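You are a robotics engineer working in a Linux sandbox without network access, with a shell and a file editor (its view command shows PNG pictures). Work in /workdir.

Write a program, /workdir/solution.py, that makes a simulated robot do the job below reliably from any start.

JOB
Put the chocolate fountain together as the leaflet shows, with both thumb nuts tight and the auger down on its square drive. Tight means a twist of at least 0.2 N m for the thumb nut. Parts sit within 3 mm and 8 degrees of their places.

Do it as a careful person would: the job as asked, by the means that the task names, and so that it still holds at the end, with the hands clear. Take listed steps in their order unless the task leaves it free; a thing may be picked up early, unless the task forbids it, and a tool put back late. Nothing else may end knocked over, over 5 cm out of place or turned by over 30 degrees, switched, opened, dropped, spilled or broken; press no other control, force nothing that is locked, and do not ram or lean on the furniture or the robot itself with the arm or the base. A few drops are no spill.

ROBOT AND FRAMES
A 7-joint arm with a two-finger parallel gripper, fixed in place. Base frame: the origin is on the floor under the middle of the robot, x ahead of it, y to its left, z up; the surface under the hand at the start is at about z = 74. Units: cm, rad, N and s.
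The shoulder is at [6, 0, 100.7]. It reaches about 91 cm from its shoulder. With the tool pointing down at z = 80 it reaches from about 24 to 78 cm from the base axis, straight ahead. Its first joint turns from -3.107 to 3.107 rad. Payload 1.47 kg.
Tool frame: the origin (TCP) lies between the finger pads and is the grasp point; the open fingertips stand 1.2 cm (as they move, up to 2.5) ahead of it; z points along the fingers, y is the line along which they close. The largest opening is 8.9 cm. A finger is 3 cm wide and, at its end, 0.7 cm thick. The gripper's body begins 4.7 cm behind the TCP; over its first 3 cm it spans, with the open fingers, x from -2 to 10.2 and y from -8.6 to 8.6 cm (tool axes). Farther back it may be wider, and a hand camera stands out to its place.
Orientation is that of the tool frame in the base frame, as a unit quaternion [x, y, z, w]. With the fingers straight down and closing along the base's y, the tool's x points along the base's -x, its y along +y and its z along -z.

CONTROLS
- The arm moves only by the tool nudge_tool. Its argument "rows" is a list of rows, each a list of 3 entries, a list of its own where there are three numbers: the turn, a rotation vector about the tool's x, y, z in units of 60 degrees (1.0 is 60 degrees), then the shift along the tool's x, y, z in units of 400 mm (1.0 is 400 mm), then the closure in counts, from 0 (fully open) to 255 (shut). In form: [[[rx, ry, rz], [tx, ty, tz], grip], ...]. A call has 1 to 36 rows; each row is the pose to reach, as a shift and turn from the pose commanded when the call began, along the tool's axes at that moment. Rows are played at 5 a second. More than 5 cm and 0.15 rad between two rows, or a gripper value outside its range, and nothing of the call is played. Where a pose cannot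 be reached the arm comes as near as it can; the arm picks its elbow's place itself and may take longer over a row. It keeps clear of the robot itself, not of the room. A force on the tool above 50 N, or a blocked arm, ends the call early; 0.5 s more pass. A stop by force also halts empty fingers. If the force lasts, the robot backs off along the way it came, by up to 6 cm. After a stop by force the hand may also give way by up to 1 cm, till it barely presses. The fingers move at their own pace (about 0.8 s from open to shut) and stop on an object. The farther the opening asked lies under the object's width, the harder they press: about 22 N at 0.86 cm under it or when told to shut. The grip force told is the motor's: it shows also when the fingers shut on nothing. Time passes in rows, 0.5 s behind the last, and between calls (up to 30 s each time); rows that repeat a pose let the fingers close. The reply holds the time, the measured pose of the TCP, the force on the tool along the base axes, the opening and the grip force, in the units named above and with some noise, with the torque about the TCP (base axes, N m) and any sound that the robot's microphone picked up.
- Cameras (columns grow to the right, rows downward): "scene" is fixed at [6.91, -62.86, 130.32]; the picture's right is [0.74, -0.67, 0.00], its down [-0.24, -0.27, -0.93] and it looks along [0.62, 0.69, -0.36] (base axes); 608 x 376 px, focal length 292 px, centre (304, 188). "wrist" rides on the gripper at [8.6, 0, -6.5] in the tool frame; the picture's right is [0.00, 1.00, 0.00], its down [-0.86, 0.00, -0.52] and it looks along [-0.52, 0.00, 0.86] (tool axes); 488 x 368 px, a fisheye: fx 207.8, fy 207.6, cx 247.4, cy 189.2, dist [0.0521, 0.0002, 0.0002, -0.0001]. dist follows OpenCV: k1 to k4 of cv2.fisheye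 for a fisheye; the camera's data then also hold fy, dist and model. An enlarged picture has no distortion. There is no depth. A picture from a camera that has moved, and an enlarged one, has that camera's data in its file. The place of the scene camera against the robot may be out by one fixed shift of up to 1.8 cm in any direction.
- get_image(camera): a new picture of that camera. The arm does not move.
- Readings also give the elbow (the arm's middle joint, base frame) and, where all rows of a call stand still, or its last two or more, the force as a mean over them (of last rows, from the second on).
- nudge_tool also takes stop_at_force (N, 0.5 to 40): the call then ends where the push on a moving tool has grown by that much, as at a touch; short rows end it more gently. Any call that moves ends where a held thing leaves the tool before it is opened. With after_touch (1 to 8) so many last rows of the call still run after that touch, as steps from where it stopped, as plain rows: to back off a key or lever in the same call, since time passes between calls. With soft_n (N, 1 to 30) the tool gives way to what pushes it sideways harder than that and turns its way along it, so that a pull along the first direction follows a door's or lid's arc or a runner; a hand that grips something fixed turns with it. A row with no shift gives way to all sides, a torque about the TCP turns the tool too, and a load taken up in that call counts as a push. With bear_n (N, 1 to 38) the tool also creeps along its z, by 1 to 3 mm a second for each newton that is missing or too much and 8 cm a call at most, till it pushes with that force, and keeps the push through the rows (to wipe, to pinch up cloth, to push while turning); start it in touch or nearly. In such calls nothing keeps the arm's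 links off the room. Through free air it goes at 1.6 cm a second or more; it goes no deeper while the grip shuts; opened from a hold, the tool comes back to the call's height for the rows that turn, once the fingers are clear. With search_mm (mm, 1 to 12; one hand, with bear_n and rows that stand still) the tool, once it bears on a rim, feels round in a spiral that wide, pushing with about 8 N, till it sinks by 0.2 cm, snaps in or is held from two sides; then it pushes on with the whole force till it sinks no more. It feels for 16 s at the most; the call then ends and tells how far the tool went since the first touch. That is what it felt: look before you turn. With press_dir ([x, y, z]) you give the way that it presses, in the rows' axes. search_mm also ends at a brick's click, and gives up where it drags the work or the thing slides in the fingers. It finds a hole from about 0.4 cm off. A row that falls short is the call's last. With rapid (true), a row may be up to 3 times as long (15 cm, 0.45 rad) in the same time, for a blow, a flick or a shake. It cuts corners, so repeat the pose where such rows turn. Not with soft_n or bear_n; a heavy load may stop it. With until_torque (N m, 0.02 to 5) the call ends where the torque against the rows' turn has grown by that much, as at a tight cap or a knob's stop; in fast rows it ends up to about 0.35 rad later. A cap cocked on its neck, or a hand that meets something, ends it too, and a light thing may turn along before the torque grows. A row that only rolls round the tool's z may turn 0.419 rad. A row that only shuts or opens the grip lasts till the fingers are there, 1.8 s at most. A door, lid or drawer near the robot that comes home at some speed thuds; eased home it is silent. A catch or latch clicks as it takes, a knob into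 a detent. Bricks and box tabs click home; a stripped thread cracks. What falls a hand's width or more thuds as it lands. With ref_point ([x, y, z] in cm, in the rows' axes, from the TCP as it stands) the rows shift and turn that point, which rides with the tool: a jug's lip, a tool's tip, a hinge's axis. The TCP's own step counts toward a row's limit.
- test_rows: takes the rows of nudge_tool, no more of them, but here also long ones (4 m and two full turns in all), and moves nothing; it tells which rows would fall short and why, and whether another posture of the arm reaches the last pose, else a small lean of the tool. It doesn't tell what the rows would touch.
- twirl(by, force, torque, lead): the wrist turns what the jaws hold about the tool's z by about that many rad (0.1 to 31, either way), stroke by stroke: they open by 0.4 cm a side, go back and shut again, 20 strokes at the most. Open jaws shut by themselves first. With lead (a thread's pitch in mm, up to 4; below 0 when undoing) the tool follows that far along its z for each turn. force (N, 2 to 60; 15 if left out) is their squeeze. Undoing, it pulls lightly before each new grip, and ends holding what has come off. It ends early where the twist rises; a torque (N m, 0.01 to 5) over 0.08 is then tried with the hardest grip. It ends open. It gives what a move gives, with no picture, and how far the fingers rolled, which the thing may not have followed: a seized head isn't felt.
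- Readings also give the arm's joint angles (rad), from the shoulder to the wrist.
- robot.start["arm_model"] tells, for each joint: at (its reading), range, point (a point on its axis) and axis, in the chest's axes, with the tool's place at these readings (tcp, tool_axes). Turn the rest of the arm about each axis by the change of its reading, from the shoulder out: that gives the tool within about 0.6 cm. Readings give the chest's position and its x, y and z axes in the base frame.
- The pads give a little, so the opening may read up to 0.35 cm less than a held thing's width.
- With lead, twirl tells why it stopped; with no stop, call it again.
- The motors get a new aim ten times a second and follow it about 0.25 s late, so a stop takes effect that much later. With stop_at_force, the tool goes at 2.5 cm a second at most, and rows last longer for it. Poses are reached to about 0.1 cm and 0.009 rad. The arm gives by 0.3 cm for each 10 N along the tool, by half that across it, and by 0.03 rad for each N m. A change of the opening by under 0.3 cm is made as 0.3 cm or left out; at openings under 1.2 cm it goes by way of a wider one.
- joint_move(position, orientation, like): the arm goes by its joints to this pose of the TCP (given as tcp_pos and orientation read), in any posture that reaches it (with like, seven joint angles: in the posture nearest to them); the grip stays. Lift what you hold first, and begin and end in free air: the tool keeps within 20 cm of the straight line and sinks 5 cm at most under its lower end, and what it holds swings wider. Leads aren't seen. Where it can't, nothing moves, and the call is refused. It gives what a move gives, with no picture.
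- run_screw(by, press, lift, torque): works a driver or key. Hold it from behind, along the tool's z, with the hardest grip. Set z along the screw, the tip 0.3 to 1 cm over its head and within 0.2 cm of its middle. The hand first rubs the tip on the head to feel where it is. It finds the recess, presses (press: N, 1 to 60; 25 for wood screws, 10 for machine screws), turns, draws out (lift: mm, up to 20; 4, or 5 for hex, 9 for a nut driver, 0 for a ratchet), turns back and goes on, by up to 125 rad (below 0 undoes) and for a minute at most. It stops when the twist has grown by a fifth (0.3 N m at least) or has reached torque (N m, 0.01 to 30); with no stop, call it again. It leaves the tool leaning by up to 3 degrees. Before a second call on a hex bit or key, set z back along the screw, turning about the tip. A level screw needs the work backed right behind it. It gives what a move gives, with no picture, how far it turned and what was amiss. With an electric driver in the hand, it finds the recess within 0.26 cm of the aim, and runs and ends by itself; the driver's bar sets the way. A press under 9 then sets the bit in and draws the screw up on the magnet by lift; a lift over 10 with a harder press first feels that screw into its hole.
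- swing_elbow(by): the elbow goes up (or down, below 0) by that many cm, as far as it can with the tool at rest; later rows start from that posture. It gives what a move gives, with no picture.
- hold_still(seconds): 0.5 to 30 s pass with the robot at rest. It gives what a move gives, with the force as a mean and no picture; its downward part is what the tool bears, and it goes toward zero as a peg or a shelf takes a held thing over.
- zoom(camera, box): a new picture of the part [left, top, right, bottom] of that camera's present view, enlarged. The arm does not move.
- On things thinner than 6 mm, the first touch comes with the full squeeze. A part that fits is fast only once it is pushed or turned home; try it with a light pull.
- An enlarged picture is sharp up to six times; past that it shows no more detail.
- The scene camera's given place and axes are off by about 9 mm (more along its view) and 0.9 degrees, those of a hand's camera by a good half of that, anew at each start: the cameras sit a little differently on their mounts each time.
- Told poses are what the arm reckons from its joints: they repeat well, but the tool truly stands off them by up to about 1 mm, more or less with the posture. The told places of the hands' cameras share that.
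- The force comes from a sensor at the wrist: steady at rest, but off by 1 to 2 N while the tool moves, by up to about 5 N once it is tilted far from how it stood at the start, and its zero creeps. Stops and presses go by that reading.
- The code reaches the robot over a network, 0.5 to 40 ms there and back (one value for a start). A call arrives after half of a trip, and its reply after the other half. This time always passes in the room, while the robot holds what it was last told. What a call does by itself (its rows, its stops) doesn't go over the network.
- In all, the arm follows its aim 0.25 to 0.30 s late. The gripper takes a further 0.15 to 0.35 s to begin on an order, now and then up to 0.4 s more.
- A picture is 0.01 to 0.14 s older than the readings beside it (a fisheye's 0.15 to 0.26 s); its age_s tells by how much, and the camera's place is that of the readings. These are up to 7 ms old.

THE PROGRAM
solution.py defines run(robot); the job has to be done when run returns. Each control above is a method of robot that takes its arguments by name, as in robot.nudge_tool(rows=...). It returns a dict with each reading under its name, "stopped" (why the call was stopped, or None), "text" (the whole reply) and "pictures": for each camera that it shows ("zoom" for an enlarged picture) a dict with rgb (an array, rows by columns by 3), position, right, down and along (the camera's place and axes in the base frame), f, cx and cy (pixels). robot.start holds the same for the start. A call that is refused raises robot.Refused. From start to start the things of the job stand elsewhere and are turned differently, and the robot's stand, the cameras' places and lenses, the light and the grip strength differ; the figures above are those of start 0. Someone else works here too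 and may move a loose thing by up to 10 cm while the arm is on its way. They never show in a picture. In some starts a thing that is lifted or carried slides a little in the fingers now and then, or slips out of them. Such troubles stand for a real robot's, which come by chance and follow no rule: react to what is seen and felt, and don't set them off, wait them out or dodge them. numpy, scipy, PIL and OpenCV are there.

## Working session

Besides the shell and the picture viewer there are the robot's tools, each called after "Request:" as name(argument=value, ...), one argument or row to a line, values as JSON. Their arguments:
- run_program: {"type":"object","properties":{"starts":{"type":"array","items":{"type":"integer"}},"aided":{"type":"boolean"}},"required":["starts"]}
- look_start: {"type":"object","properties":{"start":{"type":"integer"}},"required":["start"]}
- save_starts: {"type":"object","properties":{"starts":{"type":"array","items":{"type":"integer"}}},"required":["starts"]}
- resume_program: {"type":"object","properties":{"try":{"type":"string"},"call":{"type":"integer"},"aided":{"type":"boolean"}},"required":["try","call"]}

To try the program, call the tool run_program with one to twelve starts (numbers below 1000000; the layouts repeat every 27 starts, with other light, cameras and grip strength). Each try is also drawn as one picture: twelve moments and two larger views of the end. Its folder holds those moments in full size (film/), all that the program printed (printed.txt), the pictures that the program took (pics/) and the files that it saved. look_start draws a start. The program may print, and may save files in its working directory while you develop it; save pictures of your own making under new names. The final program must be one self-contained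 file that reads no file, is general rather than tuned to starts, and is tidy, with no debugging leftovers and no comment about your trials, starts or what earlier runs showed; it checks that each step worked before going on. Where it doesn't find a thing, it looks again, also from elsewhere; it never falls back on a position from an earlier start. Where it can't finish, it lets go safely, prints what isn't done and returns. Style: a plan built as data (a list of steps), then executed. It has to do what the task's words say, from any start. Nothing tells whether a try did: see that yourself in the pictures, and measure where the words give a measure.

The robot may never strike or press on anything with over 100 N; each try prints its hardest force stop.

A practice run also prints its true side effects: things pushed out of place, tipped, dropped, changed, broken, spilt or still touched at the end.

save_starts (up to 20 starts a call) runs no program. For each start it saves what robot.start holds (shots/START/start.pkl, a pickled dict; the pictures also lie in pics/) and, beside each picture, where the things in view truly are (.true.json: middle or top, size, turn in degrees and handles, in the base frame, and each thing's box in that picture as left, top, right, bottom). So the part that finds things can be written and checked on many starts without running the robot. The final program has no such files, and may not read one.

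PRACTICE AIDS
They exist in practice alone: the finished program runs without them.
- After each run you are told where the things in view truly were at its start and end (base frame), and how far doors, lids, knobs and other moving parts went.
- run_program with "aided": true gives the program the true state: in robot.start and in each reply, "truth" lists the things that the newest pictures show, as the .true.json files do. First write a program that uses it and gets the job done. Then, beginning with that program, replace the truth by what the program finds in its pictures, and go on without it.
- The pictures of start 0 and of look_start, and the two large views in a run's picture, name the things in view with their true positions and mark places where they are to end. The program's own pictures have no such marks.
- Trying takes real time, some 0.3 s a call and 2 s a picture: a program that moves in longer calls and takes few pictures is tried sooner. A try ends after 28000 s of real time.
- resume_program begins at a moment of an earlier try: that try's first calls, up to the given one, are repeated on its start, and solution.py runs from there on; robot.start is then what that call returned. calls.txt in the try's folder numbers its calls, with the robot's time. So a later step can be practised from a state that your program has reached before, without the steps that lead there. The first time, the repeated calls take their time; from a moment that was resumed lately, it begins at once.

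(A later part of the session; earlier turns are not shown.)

View /workdir/pics/a.png

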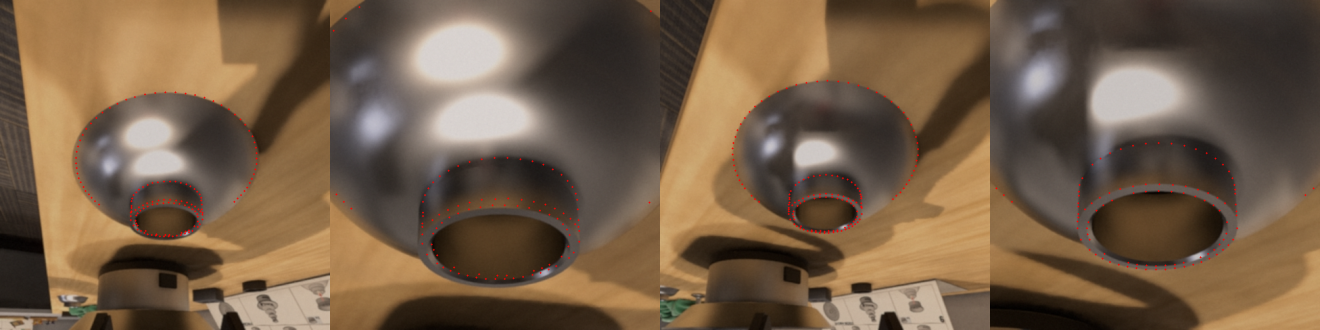

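```bash
cd /workdir; wc -l src/*; cat src/a_head.py src/b_shapes.py
```

```text
   50 src/a_head.py
  313 src/b_shapes.py
  314 src/c1_vision.py
  122 src/c2_hunt.py
  206 src/d_arm.py
  265 src/e_plan.py
  210 src/f_scene.py
  347 src/g_job.py
 1827 total
"""Assembles the chocolate fountain, guided by the wrist camera and by touch.

Lengths are in cm and angles in rad. A stance is a hand pose [x, y, z, heading, pitch]
whose fingers close along a level line; a positive pitch tips them along the heading.
"""
from collections import Counter
from contextlib import suppress
from dataclasses import dataclass, field, replace
from functools import cached_property, lru_cache
from itertools import islice, product
from typing import Callable, NamedTuple

import cv2
import numpy as np
from scipy.linalg import block_diag
from scipy.ndimage import map_coordinates, maximum_filter
from scipy.spatial.transform import Rotation

TABLE = 74.0
SHOULDER = np.array([6.0, 0.0, 100.7])
UP = np.array([0.0, 0.0, 1.0])
DEG = np.pi / 180
FULL_OPENING = 8.9
TRAVEL_HEIGHT = TABLE + 37
WORK_CORNER, WORK_SIZE = np.array([10, -75]), np.array([95, 150])    # the area that is searched
FAINT = 0.2          # an edge with less slope than this, in roots of pixel values, counts little
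MOUNT_SPREAD = np.array([0.3, 0.3, 0.7, 0.007, 0.007, 0.007])


class Setback(Exception):
    """A step did not work out; it may be tried again."""


def rotation(vector):
    return Rotation.from_rotvec(vector).as_matrix()


def level(angle):
    """The level unit vector(s) of this bearing."""
    return np.stack([np.cos(angle), np.sin(angle), np.zeros_like(angle)], -1)


def norm(vectors):
    return np.linalg.norm(vectors, axis=-1)


def wrap(angle, period=2 * np.pi):
    return (angle + period / 2) % period - period / 2


# ---------------------------------------------------------------- shapes of the things

def polyline(corners, step=0.2):
    """Points along the line through the corners, and its direction at each."""
    points, directions = [], []
    for a, b in zip(np.array(corners, float), np.array(corners[1:], float)):
        count = int(norm(b - a) / step) + 1
        points.append(a + np.outer((np.arange(count) + 0.5) / count, b - a))
        directions.append(np.tile((b - a) / norm(b - a), (count, 1)))
    return np.vstack(points), np.vstack(directions)


class Turned:
    """A round (or square) solid, given by its section: corners (radius, height, marks).

    The mark "o" says that a corner shows as a rim, "|" that the wall up to the next one is in sight.
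    """

    def __init__(self, *section, x=0.0, square=False):
        self.corners = np.array([corner[:2] for corner in section], float)
        self.marks = ["".join(corner[2:]) for corner in section]
        self.origin, self.square = np.array([x, 0, 0]), square
        cells = np.round(self.corners * 50 + [0, 1]).astype(np.int32)
        self.filled = cv2.fillPoly(np.zeros(cells.max(0)[::-1] + 3, np.uint8), [cells], 1)
        self.filled = cv2.erode(self.filled, np.ones((3, 3), np.uint8)) > 0

    def contains(self, points):
        x, y, z = np.moveaxis(points - self.origin, -1, 0)
        radius = np.maximum(abs(x), abs(y)) if self.square else np.sqrt(x * x + y * y)
        rows, columns = self.filled.shape
        return self.filled[(z * 50 + 1.5).clip(0, rows - 1).astype(int),
                           (radius * 50 + 0.5).clip(0, columns - 1).astype(int)]

    def around(self, corner, angles):
        return self.origin + corner[0] * (2 ** 0.5 if self.square else 1) * level(angles) + corner[1] * UP

    def lines(self, eye):
        """The rims, and the walls' outlines as seen from the eye."""
        x, y, z = eye - self.origin
        diagonals = np.arange(45, 406, 90) * DEG
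        for corner, following, marks in zip(self.corners, np.roll(self.corners, -1, 0), self.marks):
            if "o" in marks and self.square:
                yield polyline(self.around(corner, diagonals), corner[0] / 5)
            elif "o" in marks:
                angles = np.linspace(0, 2 * np.pi, 4 * int(4 + 3 * corner[0]), endpoint=False)
                yield self.around(corner, angles), level(angles + np.pi / 2)
            if "|" in marks:
                wall = following - corner
                cosine = (corner[0] + wall[0] / wall[1] * (z - corner[1])) / (np.hypot(x, y) + 1e-6)
                sides = np.arctan2(y, x) + np.arccos(cosine) * np.array([1, -1]) if abs(cosine) < 1 else []
                for angle in diagonals[:4] if self.square else sides:
                    yield polyline([self.around(corner, angle), self.around(following, angle)],
                                   0.1 + norm(wall) / 50)


class Flight:
    """The auger's screw: its upper rim winds down from the height `top` at the bearing `end`."""

    def __init__(self, radius, lead, bottom, top, end):
        self.radius, self.bottom, self.top, self.end = radius, bottom, top, end
        self.rise = lead / (2 * np.pi)

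    def contains(self, points):
        x, y, z = np.moveaxis(points, -1, 0)
        under = (self.top + (np.arctan2(y, x) - self.end) * self.rise - z) % (2 * np.pi * self.rise)
        return (x * x + y * y < self.radius ** 2) & (abs(under - 0.2) < 0.15) & (z > self.bottom) & (z < self.top)

    def lines(self, eye):
        heights = np.linspace(self.top, self.bottom, 200)
        angles = self.end + (heights - self.top) / self.rise
        rim = self.radius * level(angles) + np.outer(heights, UP)
        yield rim, level(angles + np.pi / 2) + UP * self.rise / self.radius
        yield polyline([rim[0], rim[0] * [0.4, 0.4, 1]], 0.05)


class Sheet:
    """A card that stands on its lower edge and leans back along x."""

    def __init__(self, width, back, height):
        self.half, self.back, self.height = width / 2, back, height

    def contains(self, points):
        x, y, z = np.moveaxis(points, -1, 0)
        return (abs(y) < self.half - 0.1) & (x < self.back) & (z > 0) & (z < x * self.height / self.back - 0.1)

    def lines(self, eye):
        top = np.array([self.back, 0, self.height])
        side = np.array([0, self.half, 0])
        yield polyline([top - side, -side, side, top + side, top - side], 1.5)


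class Grip(NamedTuple):
    width: float
    depth: float    # from the pads' foremost corner to the part's far end


class Side(NamedTuple):
    """How a part is laid on its side, and how it is taken when it has fallen over."""
    tilt: float         # degrees
    lift: float         # of the middle of its foot
    by_top: Grip
    by_foot: Grip = None
    spans: tuple = ()   # grips round its middle: the width, and the degrees from its bearing to the heading


@dataclass(eq=False)
class Kind:
    """A sort of thing, in its own frame: z up its axis from the middle of its foot."""
    name: str
    solids: list
    bulk: list                  # tubes (x, y, inner radius, outer radius, bottom, top) that enclose it
    edges: list = field(default_factory=list)
    period: int = 0             # degrees after which it looks the same again; 0 if it is round
    grip: Grip = None
    side: Side = None
    pitches: tuple = (45, 30, 15, 0)    # of the hand that fits it, in degrees, the best first
    bearings: int = 36          # from how many sides it can be taken
    keys: int = 0               # in how many turns it fits; 0 for any

    @cached_property
    def height(self):
        return max(tube[5] for tube in self.bulk)

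    @cached_property
    def radius(self):
        return max(np.hypot(*tube[:2]) + tube[3] for tube in self.bulk)

    @cached_property
    def size(self):
        """The radius of a ball round its middle that encloses it."""
        return np.hypot(self.radius, self.height / 2)


def tube(radius, top, bottom=0.0, inner=0.0, x=0.0, y=0.0):
    return x, y, inner, radius, bottom, top


def tier(name, radius, hub):
    skirt = [(2.355 + share * (radius - 2.355), z) for share, z in ((0.82, 0.6), (0.52, 1.15))]
    solid = Turned((1.96, 0.1), (radius, 0, "o"), *skirt, (2.355, hub, "o|"), (2.355, 2.8, "o"),
                   (2.08, 2.8, "o"), (1.96, 2.68))
    grip = Grip(4.65, 1.78)
    return Kind(name, [solid], [tube(radius, 1.1, inner=1.96), tube(2.36, 2.8, inner=1.96)],
                grip=grip, side=Side(65, radius * np.sin(65 * DEG), grip, grip), pitches=(45, 30))


BASE = Kind(
    "base",
    [Turned((0, 0), (7.8, 0), (7.8, 5.5), (11.2, 9.1), (11.31, 9.9, "o"), (10.82, 9.9, "o"), (8.53, 7.49, "o"),
            (8.3, 7.4), (0, 7.4)),
     Turned((0, 7.4), (0.36, 7.4, "|"), (0.36, 8.6, "o"), (0, 8.6), square=True),
     *[Turned((0, 7.4), (0.3, 7.4, "|"), (0.3, 9), (0.2, 9.1, "o"), (0, 9.1), x=x) for x in (6, -6)]],
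    [tube(7.9, 7.4), tube(8.5, 7.4, 6.5), tube(9.1, 8, 7, 8.5), tube(9.8, 8.7, 7.5, 9.1), tube(11.3, 9.9, 8.2, 9.8),
     *[tube(0.35, 9.1, x=x) for x in (-6, 0, 6)]], period=360)
BRACKET = Kind(
    "bracket",
    [Turned((1.55, 1.2), (2.46, 1.2, "o|"), (2.46, 3.6, "o"), (2.06, 3.6, "o"), (1.95, 3.48), (1.95, 1.6),
            (1.55, 1.6)),
     *[Turned((0.43, 0), (1.05, 0), (1.05, 0.5, "o"), (0.43, 0.5, "o"), x=x) for x in (6, -6)]],
    [tube(2.47, 3.6), *[tube(1.05, 0.5, x=x) for x in (-6, -4.5, -3, 3, 4.5, 6)]],
    edges=[polyline([(2.9 * x, y, 0.5), (5.1 * x, y, 0.5)]) for x in (1, -1) for y in (0.78, -0.78)],
    period=180, grip=Grip(4.7, 1.4), side=Side(90, 2.4, Grip(4.9, 1.7), Grip(4.7, 0.35)),
    pitches=(0, 15, -15, 30, -30), bearings=10, keys=2)
NUT = Kind(
    "thumb nut",
    [Turned((0.37, 0, "o"), (0.7, 0, "o"), (0.7, 0.6), (1.26, 0.6, "o|"), (1.26, 2, "o"), (0.37, 2, "o"))],
    [tube(1.3, 2)], grip=Grip(2.5, 0.9), pitches=(0, 12, 24),
    side=Side(90, 1.25, Grip(2.5, 0.3), Grip(2.5, 0.25), spans=((2.5, 0), (2, 90))))
AUGER = Kind(
    "auger",
    [Turned((0, 0), (0.91, 0, "o|"), (0.91, 1.93, "o"), (0, 1.93), square=True),
     Turned((0, 2), (0.45, 2), (0.45, 17.45), (0.65, 17.45, "o|"), (0.65, 19.65), (0.63, 19.76, "o"), (0, 19.8)),
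     Flight(radius=1.354, lead=2.152, bottom=2.5, top=17.23, end=0.015)],
    [tube(1.35, 17.2), tube(0.65, 19.8, 17.2)], period=360, grip=Grip(1.3, 17.65),
    side=Side(90, 1.35, Grip(1.3, 17.65), spans=((2.7, 0),)), pitches=(25, 35, 12, 45, 0), keys=4)
COLUMN = Kind(
    "column",
    [Turned((1.55, 0), (1.905, 0.11, "o|"), (1.905, 3.09), (2.36, 3.09, "o"), (2.36, 3.6, "o"), (1.905, 3.6, "o|"),
            (1.905, 16.87, "o"), (1.785, 17, "o"), (1.55, 17, "o"))],
    [tube(2.36, 3.6, 3), tube(1.9, 17)], grip=Grip(3.8, 13), pitches=(30, 40, 15, 0),
    side=Side(92, 2.4, Grip(3.8, 11), spans=((3.8, 0),)))
SPACER = Kind(
    "spacer",
    [Turned((1.96, 0.1, "o"), (2.08, 0), (2.355, 0, "o|"), (2.355, 1.8, "o"), (2.08, 1.8, "o"), (1.96, 1.68))],
    [tube(2.36, 1.8)], grip=Grip(4.65, 0.35), side=Side(90, 2.27, Grip(4.65, 0.35), spans=((4.65, 0), (1.8, 90))))
CROWN = Kind(
    "crown",
    [Turned((1.96, 0.1), (2.08, 0, "o"), (2.355, 0, "o|"), (2.355, 1.6, "o|"), (2.9, 3, "o"), (2.6, 3, "o"),
            (2.0, 1.6, "o"), (1.56, 1.57, "o"), (1.56, 1.2), (1.96, 1.2))],
    [tube(2.9, 3)], grip=Grip(5.7, 1.7),
    side=Side(80, 2.25, Grip(5.7, 1.2), Grip(4.65, 1.5), spans=((5.7, 0), (3, 90))))
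LARGE_TIER = tier("large tier", 7.23, 1.6)
MEDIUM_TIER = tier("medium tier", 5.83, 1.6)
SMALL_TIER = tier("small tier", 4.42, 1.5)
HOLDER = Kind(
    "auger holder", [Turned((1.5, 0), (2.96, 0, "o|"), (2.96, 2.96, "o"), (1.5, 3), square=True)],
    [tube(3.1, 3), *[tube(1.3, 3, x=x, y=y) for x in (2, -2) for y in (2, -2)]], period=90)
TROPHY = Kind(
    "trophy", [Turned((0, 0), (2.16, 0, "o"), (0.5, 1), (0.5, 3), (1.98, 4.5, "|"), (2.36, 8.8, "o"), (0, 8))],
    [tube(2.2, 1), tube(2.45, 8.8, 3.5)])
LEAFLET = Kind(
    "leaflet", [Sheet(42.1, 14.4, 26.5)],
    [tube(3, 5.3 * (row + 1), x=2.5 + 2.9 * row, y=y) for row in range(5) for y in np.linspace(-19.5, 19.5, 11)],
    period=360)


@dataclass(eq=False)
class Thing:
    kind: Kind
    foot: np.ndarray
    axes: np.ndarray

    @property
    def tilt(self):
        return np.arccos(np.clip(self.axes[2, 2], -1, 1))

    @property
    def upright(self):
        return self.tilt < 8 * DEG

    @property
    def aslant(self):
        return 8 * DEG <= self.tilt <= 172 * DEG

    @property
    def yaw(self):
        return np.arctan2(-self.axes[0, 1], self.axes[1, 1])

    @property
    def bearing(self):
        """Which way its top leans, or else its yaw."""
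        return np.arctan2(self.axes[1, 2], self.axes[0, 2]) if self.aslant else self.yaw

    @property
    def middle(self):
        return self.at(self.kind.height / 2)

    def at(self, height, x=0.0):
        return self.foot + self.axes @ [x, 0, height]

    def within(self, origin, axes):
        """The thing as it stands in that frame."""
        return Thing(self.kind, (self.foot - origin) @ axes, axes.T @ self.axes)

    def carried(self, origin, axes):
        """The thing, given in a frame, when that frame stands there."""
        return Thing(self.kind, origin + axes @ self.foot, axes @ self.axes)

    def inverted(self):
        """The thing turned end for end about its middle."""
        return Thing(self.kind, self.at(self.kind.height), self.axes * [1, -1, -1])

    def displace(self, twist):
        """Shifts the foot by twist[:3] and turns the thing about it by twist[3:]."""
        self.foot, self.axes = self.foot + twist[:3], rotation(twist[3:]) @ self.axes

    def tubes(self):
        """Upright tubes that enclose the thing where it is."""
        tubes = np.array(self.kind.bulk, float)
        if self.upright:
            tubes[:, :2] = tubes[:, :2] @ self.axes[:2, :2].T + self.foot[:2]
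            tubes[:, 4:] += self.foot[2]
            return tubes
        balls = [(self.at(z, x), radius) for x, _, _, radius, bottom, top in tubes
                 for z in np.linspace(bottom, top, int(top - bottom) + 2)]
        return np.array([tube(radius, z + radius, z - radius, x=x, y=y) for (x, y, z), radius in balls])

    def hides(self, points, eye):
        """Which of the points lie behind this thing for the eye."""
        rays = eye - points
        near = norm(np.cross(self.middle - eye, rays)) < norm(rays) * self.kind.size
        if near.any():
            shares = np.geomspace(0.06 / norm(rays).mean(), 0.9, 90)[:, None]
            probes = ((points[near] - self.foot) @ self.axes)[:, None] + (rays[near] @ self.axes)[:, None] * shares
            near[near] = np.any([solid.contains(probes).any(1) for solid in self.kind.solids], 0)
        return near

    def lines(self, eye):
        """Points on the thing's edges, hidden or not, and the edges' directions."""
        own_eye = (eye - self.foot) @ self.axes
        lines = [line for solid in self.kind.solids for line in solid.lines(own_eye)] + self.kind.edges
        points, directions = (np.vstack(part) @ self.axes.T for part in zip(*lines))
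        return points + self.foot, directions

    def outline(self, eye, others=()):
        """Those of the lines that show from the eye."""
        points, directions = self.lines(eye)
        shown = ~np.any([thing.hides(points, eye) for thing in {self, *others}], 0)
        return points[shown], directions[shown]


@dataclass(eq=False)
class Fountain(Thing):
    """The base with the parts fitted so far, which are given in its own frame."""
    fitted: list

    def members(self):
        return [Thing(BASE, self.foot, self.axes), *(part.carried(self.foot, self.axes) for part in self.fitted)]

    def overhangs(self, point):
        """Whether the point lies under the bowl's rim, or nearly so."""
        return norm((point - self.foot)[:2]) < BASE.radius + 3 and point[2] < self.foot[2] + 6

    def tubes(self):
        return np.vstack([member.tubes() for member in self.members()])

    def hides(self, points, eye):
        return np.any([member.hides(points, eye) for member in self.members()], 0)

    def lines(self, eye):
        return [np.vstack(part) for part in zip(*(member.lines(eye) for member in self.members()))]
```

```bash
cd /workdir; cat src/c1_vision.py src/c2_hunt.py
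```

```text
# ---------------------------------------------------------------- seeing

GRAIN = 0.1          # the spacing of trial places


def fingertip(opening):
    """How far the fingertips stand ahead of the TCP."""
    return np.sqrt(5.5 ** 2 - (opening / 2 - 0.89) ** 2) - 3.0


def sample(image, pixels):
    """The image's values at a two-dimensional array of pixel positions."""
    return cv2.remap(image, pixels.astype(np.float32), None, cv2.INTER_LINEAR)


class View:
    """A picture of the wrist camera, with where the camera and the hand were."""

    def __init__(self, picture, tcp, tool, opening):
        self.picture, self.tcp, self.tool, self.opening = picture, tcp, tool, opening
        self.told_eye = np.array(picture["position"], float)
        self.told_axes = Rotation.from_matrix(
            np.stack([picture["right"], picture["down"], picture["along"]], 1)).as_matrix()
        self.eye, self.axes = self.told_eye, self.told_axes
        self.fisheye = picture.get("model") == "fisheye"
        self.size = np.array(picture["rgb"].shape[1::-1])

    def smoothed(self, blur):
        """The roots of the pixel values, which are about equally noisy in light and shade."""
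        return cv2.GaussianBlur(np.sqrt(self.picture["rgb"] + np.float32(4), dtype=np.float32), (0, 0), blur)

    @lru_cache(maxsize=16)
    def slopes(self, blur):
        """The smoothed picture's slopes to the right and downward, in thousandths."""
        smooth = self.smoothed(blur)
        return [cv2.Sobel(smooth, -1, x, 1 - x, scale=125 * np.sqrt(blur)).round().astype(np.int16) for x in (1, 0)]

    def correct(self, mount):
        """Allows for the shift and turn by which the camera sits off its told place."""
        self.eye = self.told_eye + self.told_axes @ mount[:3]
        self.axes = self.told_axes @ rotation(mount[3:])
        return self

    def pixels(self, rays):
        """Where directions, given in the camera's axes, show in the picture."""
        lens = self.picture
        if self.fisheye:
            aside = norm(rays[..., :2]) + 1e-9
            angle = np.arctan2(aside, rays[..., 2])
            scale = angle * np.polyval([*lens["dist"][::-1], 1], angle ** 2) / aside
        else:
            scale = 1 / rays[..., 2].clip(1e-3)
        return rays[..., :2] * scale[..., None] * [lens["f"], lens.get("fy", lens["f"])] + [lens["cx"], lens["cy"]]

    def project(self, points):
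        return self.pixels((points - self.eye) @ self.axes)

    def scale(self, point):
        """Pixels per cm at that point."""
        return self.picture["f"] / norm(point - self.eye)

    def sees(self, points, screens=()):
        """Which points lie in the picture, and neither behind the hand nor behind one of the screens."""
        rays, pixels = points - self.eye, self.project(points)
        shown = ((pixels > 4) & (pixels < self.size - 5)).all(-1) & (rays @ self.axes[:, 2] > 0.5 * norm(rays))
        half, tip = self.opening / 2, fingertip(self.opening)
        boxes = np.array([[(-1.6, half - 0.05, tip - 5.5), (1.6, half + 1.4, tip + 0.1)],
                          [(-1.9, half - 0.4, -7), (1.9, half + 3.8, tip - 4.4)],
                          [(-2.4, 0, -9), (2.4, 5.4, -4.5)]])
        boxes = np.vstack([boxes, boxes * [1, -1, 1]]) - (self.eye - self.tcp) @ self.tool
        crossings = boxes[:, :, None] / (rays @ self.tool + 1e-9)
        enters, leaves = crossings.min(1).max(-1), crossings.max(1).min(-1)
        shown &= ~((enters < leaves) & (enters < 1) & (leaves > 0)).any(0)
        for screen in screens:
            shown[shown] = ~screen.hides(points[shown], self.eye)
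        return shown

    def trace(self, thing, others=()):
        """The thing's edge points in sight, the edges' normals in the picture, and the pixels
        by which each point moves along its normal for a shift of 1 cm along x, y and z."""
        points, directions = thing.outline(self.eye, others)
        shown = np.flatnonzero(self.sees(points))
        rays = points[shown] - self.eye
        cells = np.round(rays / norm(rays)[:, None] * norm(thing.middle - self.eye) / 0.25)
        shown = shown[np.unique(cells, axis=0, return_index=True)[1]]    # thins out crowded points
        points, directions = points[shown], directions[shown]
        rates = (self.project(points[:, None] + 0.01 * np.eye(3)) - self.project(points)[:, None]) / 0.01
        along = np.einsum("ni,nij->nj", directions, rates)
        normals = along[:, ::-1] * [1, -1] / (norm(along)[:, None] + 1e-9)
        return points, normals, np.einsum("nij,nj->ni", rates, normals)

    def contrast(self, pixels, normals, blur):
        """The colour's slope across and along edges with these normals."""
        blur = 0.8 * 1.5 ** max(0, round(np.log(blur / 0.8) / np.log(1.5)))
        right, down = (sample(slope, pixels) / 1000 for slope in self.slopes(blur))
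        x, y = normals[..., :1], normals[..., 1:]
        return norm(right * x + down * y), norm(right * y - down * x)

    def evidence(self, points, normals, blur):
        """From -1 to 1: whether the picture has edges with these normals at the points."""
        across, along = self.contrast(self.project(points), normals, blur)
        return (across ** 2 - along ** 2) / (across ** 2 + along ** 2 + FAINT ** 2)

    def nearest_edges(self, points, normals, reach):
        """How many pixels along its normal an edge lies from each point, and how sure that is."""
        step = max(0.5, reach / 8)
        offsets = np.arange(-np.ceil(reach / step) - 1, np.ceil(reach / step) + 2) * step
        across, along = self.contrast(self.project(points)[:, None] + offsets[:, None] * normals[:, None],
                                      normals[:, None], step * 1.5)
        before, here, after = across[:, :-2], across[:, 1:-1], across[:, 2:]
        quality = here / (here + FAINT) * ((here > 2 * along[:, 1:-1]) & (here >= before) & (here >= after))
        best = np.arange(len(points)), np.argmax(quality * np.exp(-(offsets[1:-1] / reach) ** 2), 1)
        between = (after - before)[best] / (2 * here - before - after)[best].clip(1e-6)
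        return offsets[1:-1][best[1]] + step / 2 * between.clip(-1, 1), quality[best] ** 2


def on_table(thing, spread=0.5, rise=0.03):
    """The twists, one standard deviation each, that a thing on a level support can make."""
    turn = 0.1 if thing.kind.period or thing.aslant else 1e-6
    return np.diag([spread, spread, rise, 0, 0, turn])[[0, 1, 2, 5]]


def match(thing, views, others=()):
    """The mean evidence for the thing's edges; little of it in sight counts as little evidence."""
    total, count = 0.0, 15
    for view in views:
        points, normals, _ = view.trace(thing, others)
        if len(points):
            total += view.evidence(points[None], normals, 0.025 * view.scale(thing.middle)).sum()
            count += len(points)
    return total / count


def scan(thing, views, twists, others):
    """Those of the twists, best first and well apart, that suit the pictures."""
    turns, scores = rotation(twists[:, 3:]).swapaxes(1, 2), np.zeros(len(twists))
    for view in views:
        points, normals, _ = view.trace(thing, others)
        for batch in np.array_split(np.arange(len(twists)), len(twists) // 200 + 1) if len(points) else ():
            moved = (points - thing.foot) @ turns[batch] + thing.foot + twists[batch, None, :3]
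            scores[batch] += view.evidence(moved, normals, 0.4 * GRAIN * view.scale(thing.middle)).sum(1)
    twists = twists[np.argsort(0.01 * norm(twists) - scores)]
    while len(twists):
        yield twists[0]
        twists = twists[norm((twists - twists[0]) * np.repeat([1, thing.kind.size], 3)) > 3.5 * GRAIN]


def lattice(twists, *steps):
    """All sums of the twists, each taken so many times as its list of steps says."""
    return np.stack(np.meshgrid(*steps), -1).reshape(-1, len(steps)) @ np.array(twists)


def spin(thing, views, others=(), step=4):
    """Turns the thing about its own axis to where it suits the pictures best."""
    turned = [replace(thing, axes=thing.axes @ rotation(angle * DEG * UP))
              for angle in range(0, thing.kind.period, step)]
    others = [other for other in others if other is not thing]
    thing.axes = max(turned, key=lambda trial: match(trial, views, others)).axes


def fit(freedoms, views, reaches, others=(), mount=None):
    """Draws the things' outlines onto the pictures' edges, looking `reaches` cm round them in turn.

    `freedoms` gives for each thing the twists that it can make. A `mount` is improved along with them.
    """
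    ends = np.cumsum([6] + [len(twists) for twists in freedoms.values()])
    state = np.zeros(ends[-1])
    if mount is not None:
        state[:6] = mount / MOUNT_SPREAD
    for reach in reaches:
        matrix, vector = np.eye(len(state)), -state
        for (thing, twists), first, last in zip(freedoms.items(), ends, ends[1:]):
            for view in views:
                points, normals, rates = view.trace(thing, others)
                if not len(points):
                    continue
                scale = view.scale(points.mean(0))
                pixels = max(2.0, reach * scale)
                offsets, weights = view.nearest_edges(points, normals, pixels)
                weights /= (1 + (3 * offsets / pixels) ** 2) * (1 + (0.04 * scale) ** 2)
                rows = np.zeros((len(points), len(state)))
                rows[:, first:last] = np.hstack([rates, np.cross(points - thing.foot, rates)]) @ twists.T
                if mount is not None:
                    rows[:, :6] = -MOUNT_SPREAD * np.hstack([rates @ view.axes,
                                                             np.cross(points - view.eye, rates) @ view.axes])
                matrix += rows.T @ (rows * weights[:, None])
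                vector += rows.T @ (weights * offsets)
        change = np.linalg.solve(matrix, vector)
        state += change
        for (thing, twists), first, last in zip(freedoms.items(), ends, ends[1:]):
            thing.displace(change[first:last] @ twists)
        if mount is not None:
            mount[:] = state[:6] * MOUNT_SPREAD
            for view in views:
                view.correct(mount)


class EdgeMap:
    """The edges of several views, laid on level planes over the table.

    A cell holds a complex number: twice the bearing of the edge's normal, and how far the views agree.
    """

    def __init__(self, views, cell, screens=()):
        self.views, self.cell, self.screens = views, cell, screens
        blocks = np.ceil(WORK_SIZE / cell / 6).astype(int)
        self.shape = 6 * blocks
        self.nodes = np.dstack([*(np.indices(blocks) * 6 + 2.5) * cell, np.zeros(blocks)]) + [*WORK_CORNER, 0]
        self.layers = {}

    def spread(self, values):
        return cv2.resize(values.astype(np.float32), None, fx=6, fy=6)

    def layer(self, z):
        """The real and the imaginary parts of the cells at this height, in hundredths."""
        if z not in self.layers:
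            nodes = self.nodes + z * UP
            total, weights = np.zeros(self.shape, np.complex64), np.float32(0.6)
            for view in self.views:
                shown = view.sees(nodes.reshape(-1, 3), self.screens)
                steepness = (view.eye[2] - z) / norm(view.eye - nodes)
                weight = self.spread(shown.reshape(steepness.shape) * steepness ** 2)
                blur = max(0.5, 0.4 * self.cell * view.picture["f"] / abs(view.eye[2] - z))
                plane = sample(view.smoothed(blur), self.spread(view.project(nodes)))
                slope = (cv2.Sobel(plane, -1, 0, 1) + 1j * cv2.Sobel(plane, -1, 1, 0)) / 8
                total += weight * (slope ** 2).sum(2) / ((abs(slope) ** 2).sum(2) + (2 * FAINT) ** 2)
                weights = weights + weight
            self.layers[z] = np.int8(np.round(np.array([total.real, total.imag]) * 100 / weights))
        return self.layers[z]

    def scores(self, thing):
        """The mean evidence for the thing, posed as it is, with its foot over each cell."""
        points, directions = thing.outline(thing.middle + 60 * UP)
        flat = abs(directions[:, 2]) < 0.9
        points, directions = points[flat], directions[flat]
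        cells = np.round((points[:, :2] - thing.foot[:2]) / self.cell).astype(int)
        heights = np.round(points[:, 2] / self.cell / 2) * self.cell * 2
        phases = -np.exp(2j * np.arctan2(directions[:, 1], directions[:, 0]))
        half = abs(cells).max()
        total = np.zeros(self.shape, np.float32)
        for z in np.unique(heights):
            kernel = np.zeros((2 * half + 1, 2 * half + 1), np.complex64)
            np.add.at(kernel, tuple((cells[heights == z] + half).T), phases[heights == z])
            for layer, part in zip(self.layer(z), (kernel.real, kernel.imag)):
                total += cv2.filter2D(np.float32(layer), -1, part, borderType=cv2.BORDER_CONSTANT)
        return total / (100 * len(points))

    def candidates(self, kind):
        """The likeliest things of this kind, best first, that stand upright on the table."""
        yaws = np.arange(0, (kind is not BASE) * kind.period * DEG + 1e-3, 1.5 * self.cell / kind.radius)
        poses = [posed(kind, TABLE * UP, yaw) for yaw in yaws]
        best, which = np.full(self.shape, -1.0), np.zeros(self.shape, int)
        for index, scores in enumerate(map(self.scores, poses)):
            which[scores > best] = index
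            best = np.maximum(best, scores)
        peaks = np.argwhere(best == maximum_filter(best, 7))
        for i, j in peaks[np.argsort(-best[tuple(peaks.T)])]:
            thing = poses[which[i, j]]
            yield replace(thing, foot=np.append(WORK_CORNER + self.cell * np.array([i, j]), thing.foot[2]))


def posed(kind, point, yaw=0.0, lying=False):
    """The kind, upright or on its side, with its middle over the point."""
    axes = Rotation.from_euler("ZY", [yaw, kind.side.tilt * DEG if lying else 0]).as_matrix()
    lift = kind.side.lift if lying else 0
    return Thing(kind, point + lift * UP - axes[:, 2] * [1, 1, 0] * kind.height / 2, axes)


def settle(thing, views, twists, trials, others, starts=1):
    """Fits the thing from where it is and from the best of the trial twists; gives the best match."""
    others = [other for other in others if other is not thing]
    rated = []
    for twist in (np.zeros(6), *islice(scan(thing, views, trials, others), starts)):
        trial = replace(thing)
        trial.displace(twist)
        for reaches in ((0.3, 0.25, 0.2, 0.2, 0.15), (0.15, 0.12, 0.1, 0.08, 0.06)):
            fit({trial: twists}, views, reaches, others)
        rated.append((match(trial, views, others) - 0.02 * twist.any(), trial))
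    score, best = max(rated, key=lambda rating: rating[0])
    thing.foot, thing.axes = best.foot, best.axes
    return score


def level_shifts(span):
    steps = np.arange(-span, span + 0.01, GRAIN)
    return lattice(np.eye(6)[:2], steps, steps)


def settle_resting(thing, views, others, span=0.8):
    """Finds a thing that rests within `span` of where it is thought to be."""
    return settle(thing, views, on_table(thing, rise=0.06), level_shifts(span), others)


def settle_guide(thing, views, others):
    """Finds a member of the fountain, which may lean a little in its seat."""
    lean = 0 if thing.kind is BASE else 0.007
    return settle(thing, views, np.diag([0.07, 0.07, 0.07, lean, lean, 0.02]), level_shifts(0.5), others)


def settle_held(thing, views, others):
    """Finds a held part, which may have slid down and swung between the pads."""
    kind, across = thing.kind, views[0].tool[:, 1]
    pivot = views[0].tcp + views[0].tool[:, 2] * 1.5
    ahead, down, aside = (np.append(way, [0, 0, 0]) for way in (np.cross(across, UP), -UP, across))
    swing, sway = (np.append(np.cross(axis, thing.foot - pivot), axis) for axis in (across, np.cross(across, UP)))
    turn = np.append([0, 0, 0], thing.axes[:, 2]) * (kind.period > 0)
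    lever = max(kind.radius, norm(thing.foot - pivot))
    trials = lattice([down, ahead, swing, turn],
                     np.arange(-0.6, min(3.5, kind.height - kind.grip.depth), GRAIN), np.arange(-3, 4) * 1.3 * GRAIN,
                     np.arange(-7, 8) * 1.3 * GRAIN / lever, np.arange(-6, 7, 1.5) * DEG if kind is BRACKET else [0])
    twists = np.array([0.3 * down, 0.15 * ahead, 0.15 * aside, 0.02 * swing, 0.005 * sway, 0.03 * turn])
    return settle(thing, views, twists, trials, others, starts=5)


# ---------------------------------------------------------------- seeing what has fallen

CHANGED = 0.7        # the share of pictures from which a place counts as changed
RANDOM = np.random.default_rng(0)


class Changes:
    """Where in the space over the table something has come or gone between two sets of like pictures."""

    def __init__(self, before, after, screens):
        self.low = np.append(WORK_CORNER, TABLE + 0.5)
        cells = np.moveaxis(np.indices([*WORK_SIZE, 30]), 0, -1) + self.low
        changed, count = np.zeros(cells.shape[:3]), np.ones(cells.shape[:3])
        for old, new in zip(before, after):
            old_image, new_image = old.smoothed(1), new.smoothed(1)
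            gain = np.median(new_image / old_image, (0, 1))
            difference = norm(new_image - gain * old_image).clip(max=1) ** 2
            for z in range(cells.shape[2]):
                shown = new.sees(cells[:, :, z].reshape(-1, 3), screens).reshape(cells.shape[:2])
                changed[:, :, z] += shown * sample(difference, new.project(cells[:, :, z]))
                count[:, :, z] += shown
        self.share = changed / count
        self.places = cells[self.share > CHANGED]

    def at(self, points):
        """In what share of the pictures that show each point it has changed."""
        return map_coordinates(self.share, (points - self.low).T, order=1, mode="nearest").T


@lru_cache
def aspects(kind):
    """Directions all round the kind's middle and, for each, some edge points that show and their directions."""
    thing = Thing(kind, -kind.height / 2 * UP, np.eye(3))
    heights = np.linspace(-1, 1, 300)[:, None]
    sides = np.sqrt(1 - heights ** 2) * level(2.4 * np.arange(300)) + heights * UP
    outlines = [np.array(thing.outline(40 * side)) for side in sides]
    return sides, np.float32([lines[:, np.linspace(0, lines.shape[1] - 1, 60, dtype=int)] for lines in outlines])


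class Hunt:
    """Tries many poses of a kind, each given by its middle and its axes, on the pictures."""

    def __init__(self, kind, views, screens):
        self.kind, self.views, self.screens = kind, views, screens

    def matches(self, middles, axes, blur):
        """Roughly what `match` gives, for all the poses at once."""
        sides, outlines = aspects(self.kind)
        total, count = np.zeros(len(middles)), 45
        for view in self.views:
            lines = outlines[(np.einsum("ni,nij->nj", view.eye - middles, axes) @ sides.T).argmax(1)]
            points, directions = lines.swapaxes(0, 1) @ axes.swapaxes(1, 2)
            points += middles[:, None]
            pixels = view.project(points)
            along = view.project(points + 0.01 * directions) - pixels
            normals = along[..., ::-1] * [1, -1] / (norm(along)[..., None] + 1e-9)
            shown = view.sees(middles, self.screens)
            total += shown * view.evidence(points, normals, blur * view.scale(middles).mean()).sum(1)
            count += shown * points.shape[1]
        return total / count

    def evolve(self, middles, axes, rate, sizes):
        """Improves the poses by trial. After each round only so many of the best, unlike each other, are kept."""
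        kind, scores = self.kind, rate(middles, axes)
        for size, trials in zip([*sizes, None], [12] * len(sizes) + [0]):
            order = np.argsort(-scores)
            niches = np.round(np.hstack([middles, 2 * axes[:, :, 2], axes[:, :, 0] * (kind.period > 0)]))
            best = order[np.sort(np.unique(niches[order], axis=0, return_index=True)[1])[:size]]
            middles, axes, scores = middles[best], axes[best], scores[best]
            for _ in range(trials):
                steps = RANDOM.normal(size=(len(best), 6)) * np.exp(RANDOM.uniform(-3.5, 0, (len(best), 6)))
                moved = middles + np.einsum("nij,nj->ni", axes, steps[:, :3])
                turned = axes @ rotation(1.5 * steps[:, 3:] / [kind.size, kind.size, kind.radius])
                rated = rate(moved, turned)
                better = rated > scores
                middles[better], axes[better], scores[better] = moved[better], turned[better], rated[better]
        return middles, axes

    def sharpen(self, middles, axes, prior):
        """The things, best first, that come of drawing the poses onto the pictures' edges."""
        for blur, sizes in ((0.22, (800, 500, 300, 200)), (0.15, (150, 100, 100, 60)), (0.1, (60, 40, 20, 20))):
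            middles, axes = self.evolve(middles, axes, lambda *poses: prior(*poses) + self.matches(*poses, blur), sizes)
        feet = middles - axes[:, :, 2] * self.kind.height / 2
        return [Thing(self.kind, *pose) for pose in zip(feet, axes)]

    def among(self, places, changes):
        """The likeliest poses, of any slant, of a thing that has newly come to one of the places."""
        skin = aspects(self.kind)[1][::30, 0, ::7].reshape(-1, 3)

        def prior(middles, axes):
            points = middles[:, None] + skin @ axes.swapaxes(1, 2)
            return changes.at(points).clip(max=CHANGED).mean(1) - (TABLE - 0.2 - points[..., 2].min(1)).clip(0) / 5

        batches = []
        for _ in range(10):
            middles = RANDOM.choice(places, 2000) + RANDOM.uniform(-0.5, 0.5, (2000, 3))
            axes = Rotation.random(2000, RANDOM).as_matrix()
            if self.kind.size > 4.5:
                middles, axes = self.evolve(middles, axes, prior, (400, 200, 200))
            best = np.argsort(-prior(middles, axes) - self.matches(middles, axes, 0.3))[:80]
            batches.append((middles[best], axes[best]))
        return self.sharpen(*map(np.vstack, zip(*batches)), prior)

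    def around(self, thing):
        """The likeliest poses of a thing whose middle is known better than its turn."""
        turns = Rotation.concatenate([Rotation.create_group("D24"), Rotation.random(500, RANDOM)]).as_matrix()
        return self.sharpen(thing.middle + RANDOM.normal(0, 0.2, (len(turns), 3)), thing.axes @ turns,
                            lambda middles, _: -(norm(middles - thing.middle) / 6) ** 4)


def settle_fallen(thing, views, others):
    """Finds a thing that may have any slant. One that hardly leans is taken to stand upright."""
    turns = 0.3 / np.array([thing.kind.size, thing.kind.size, thing.kind.radius]) * [1, 1, thing.kind.period > 0]
    twists = block_diag(0.3 * np.eye(3), (thing.axes * turns).T)
    score = settle(thing, views, twists, level_shifts(0), others, starts=0)
    if abs(thing.axes[2, 2]) > np.cos(0.25 / thing.kind.size):
        middle = thing.middle
        thing.axes = rotation(np.cross(thing.axes[:, 2], UP) * np.sign(thing.axes[2, 2])) @ thing.axes
        thing.foot = thing.foot + middle - thing.middle
    return score
```

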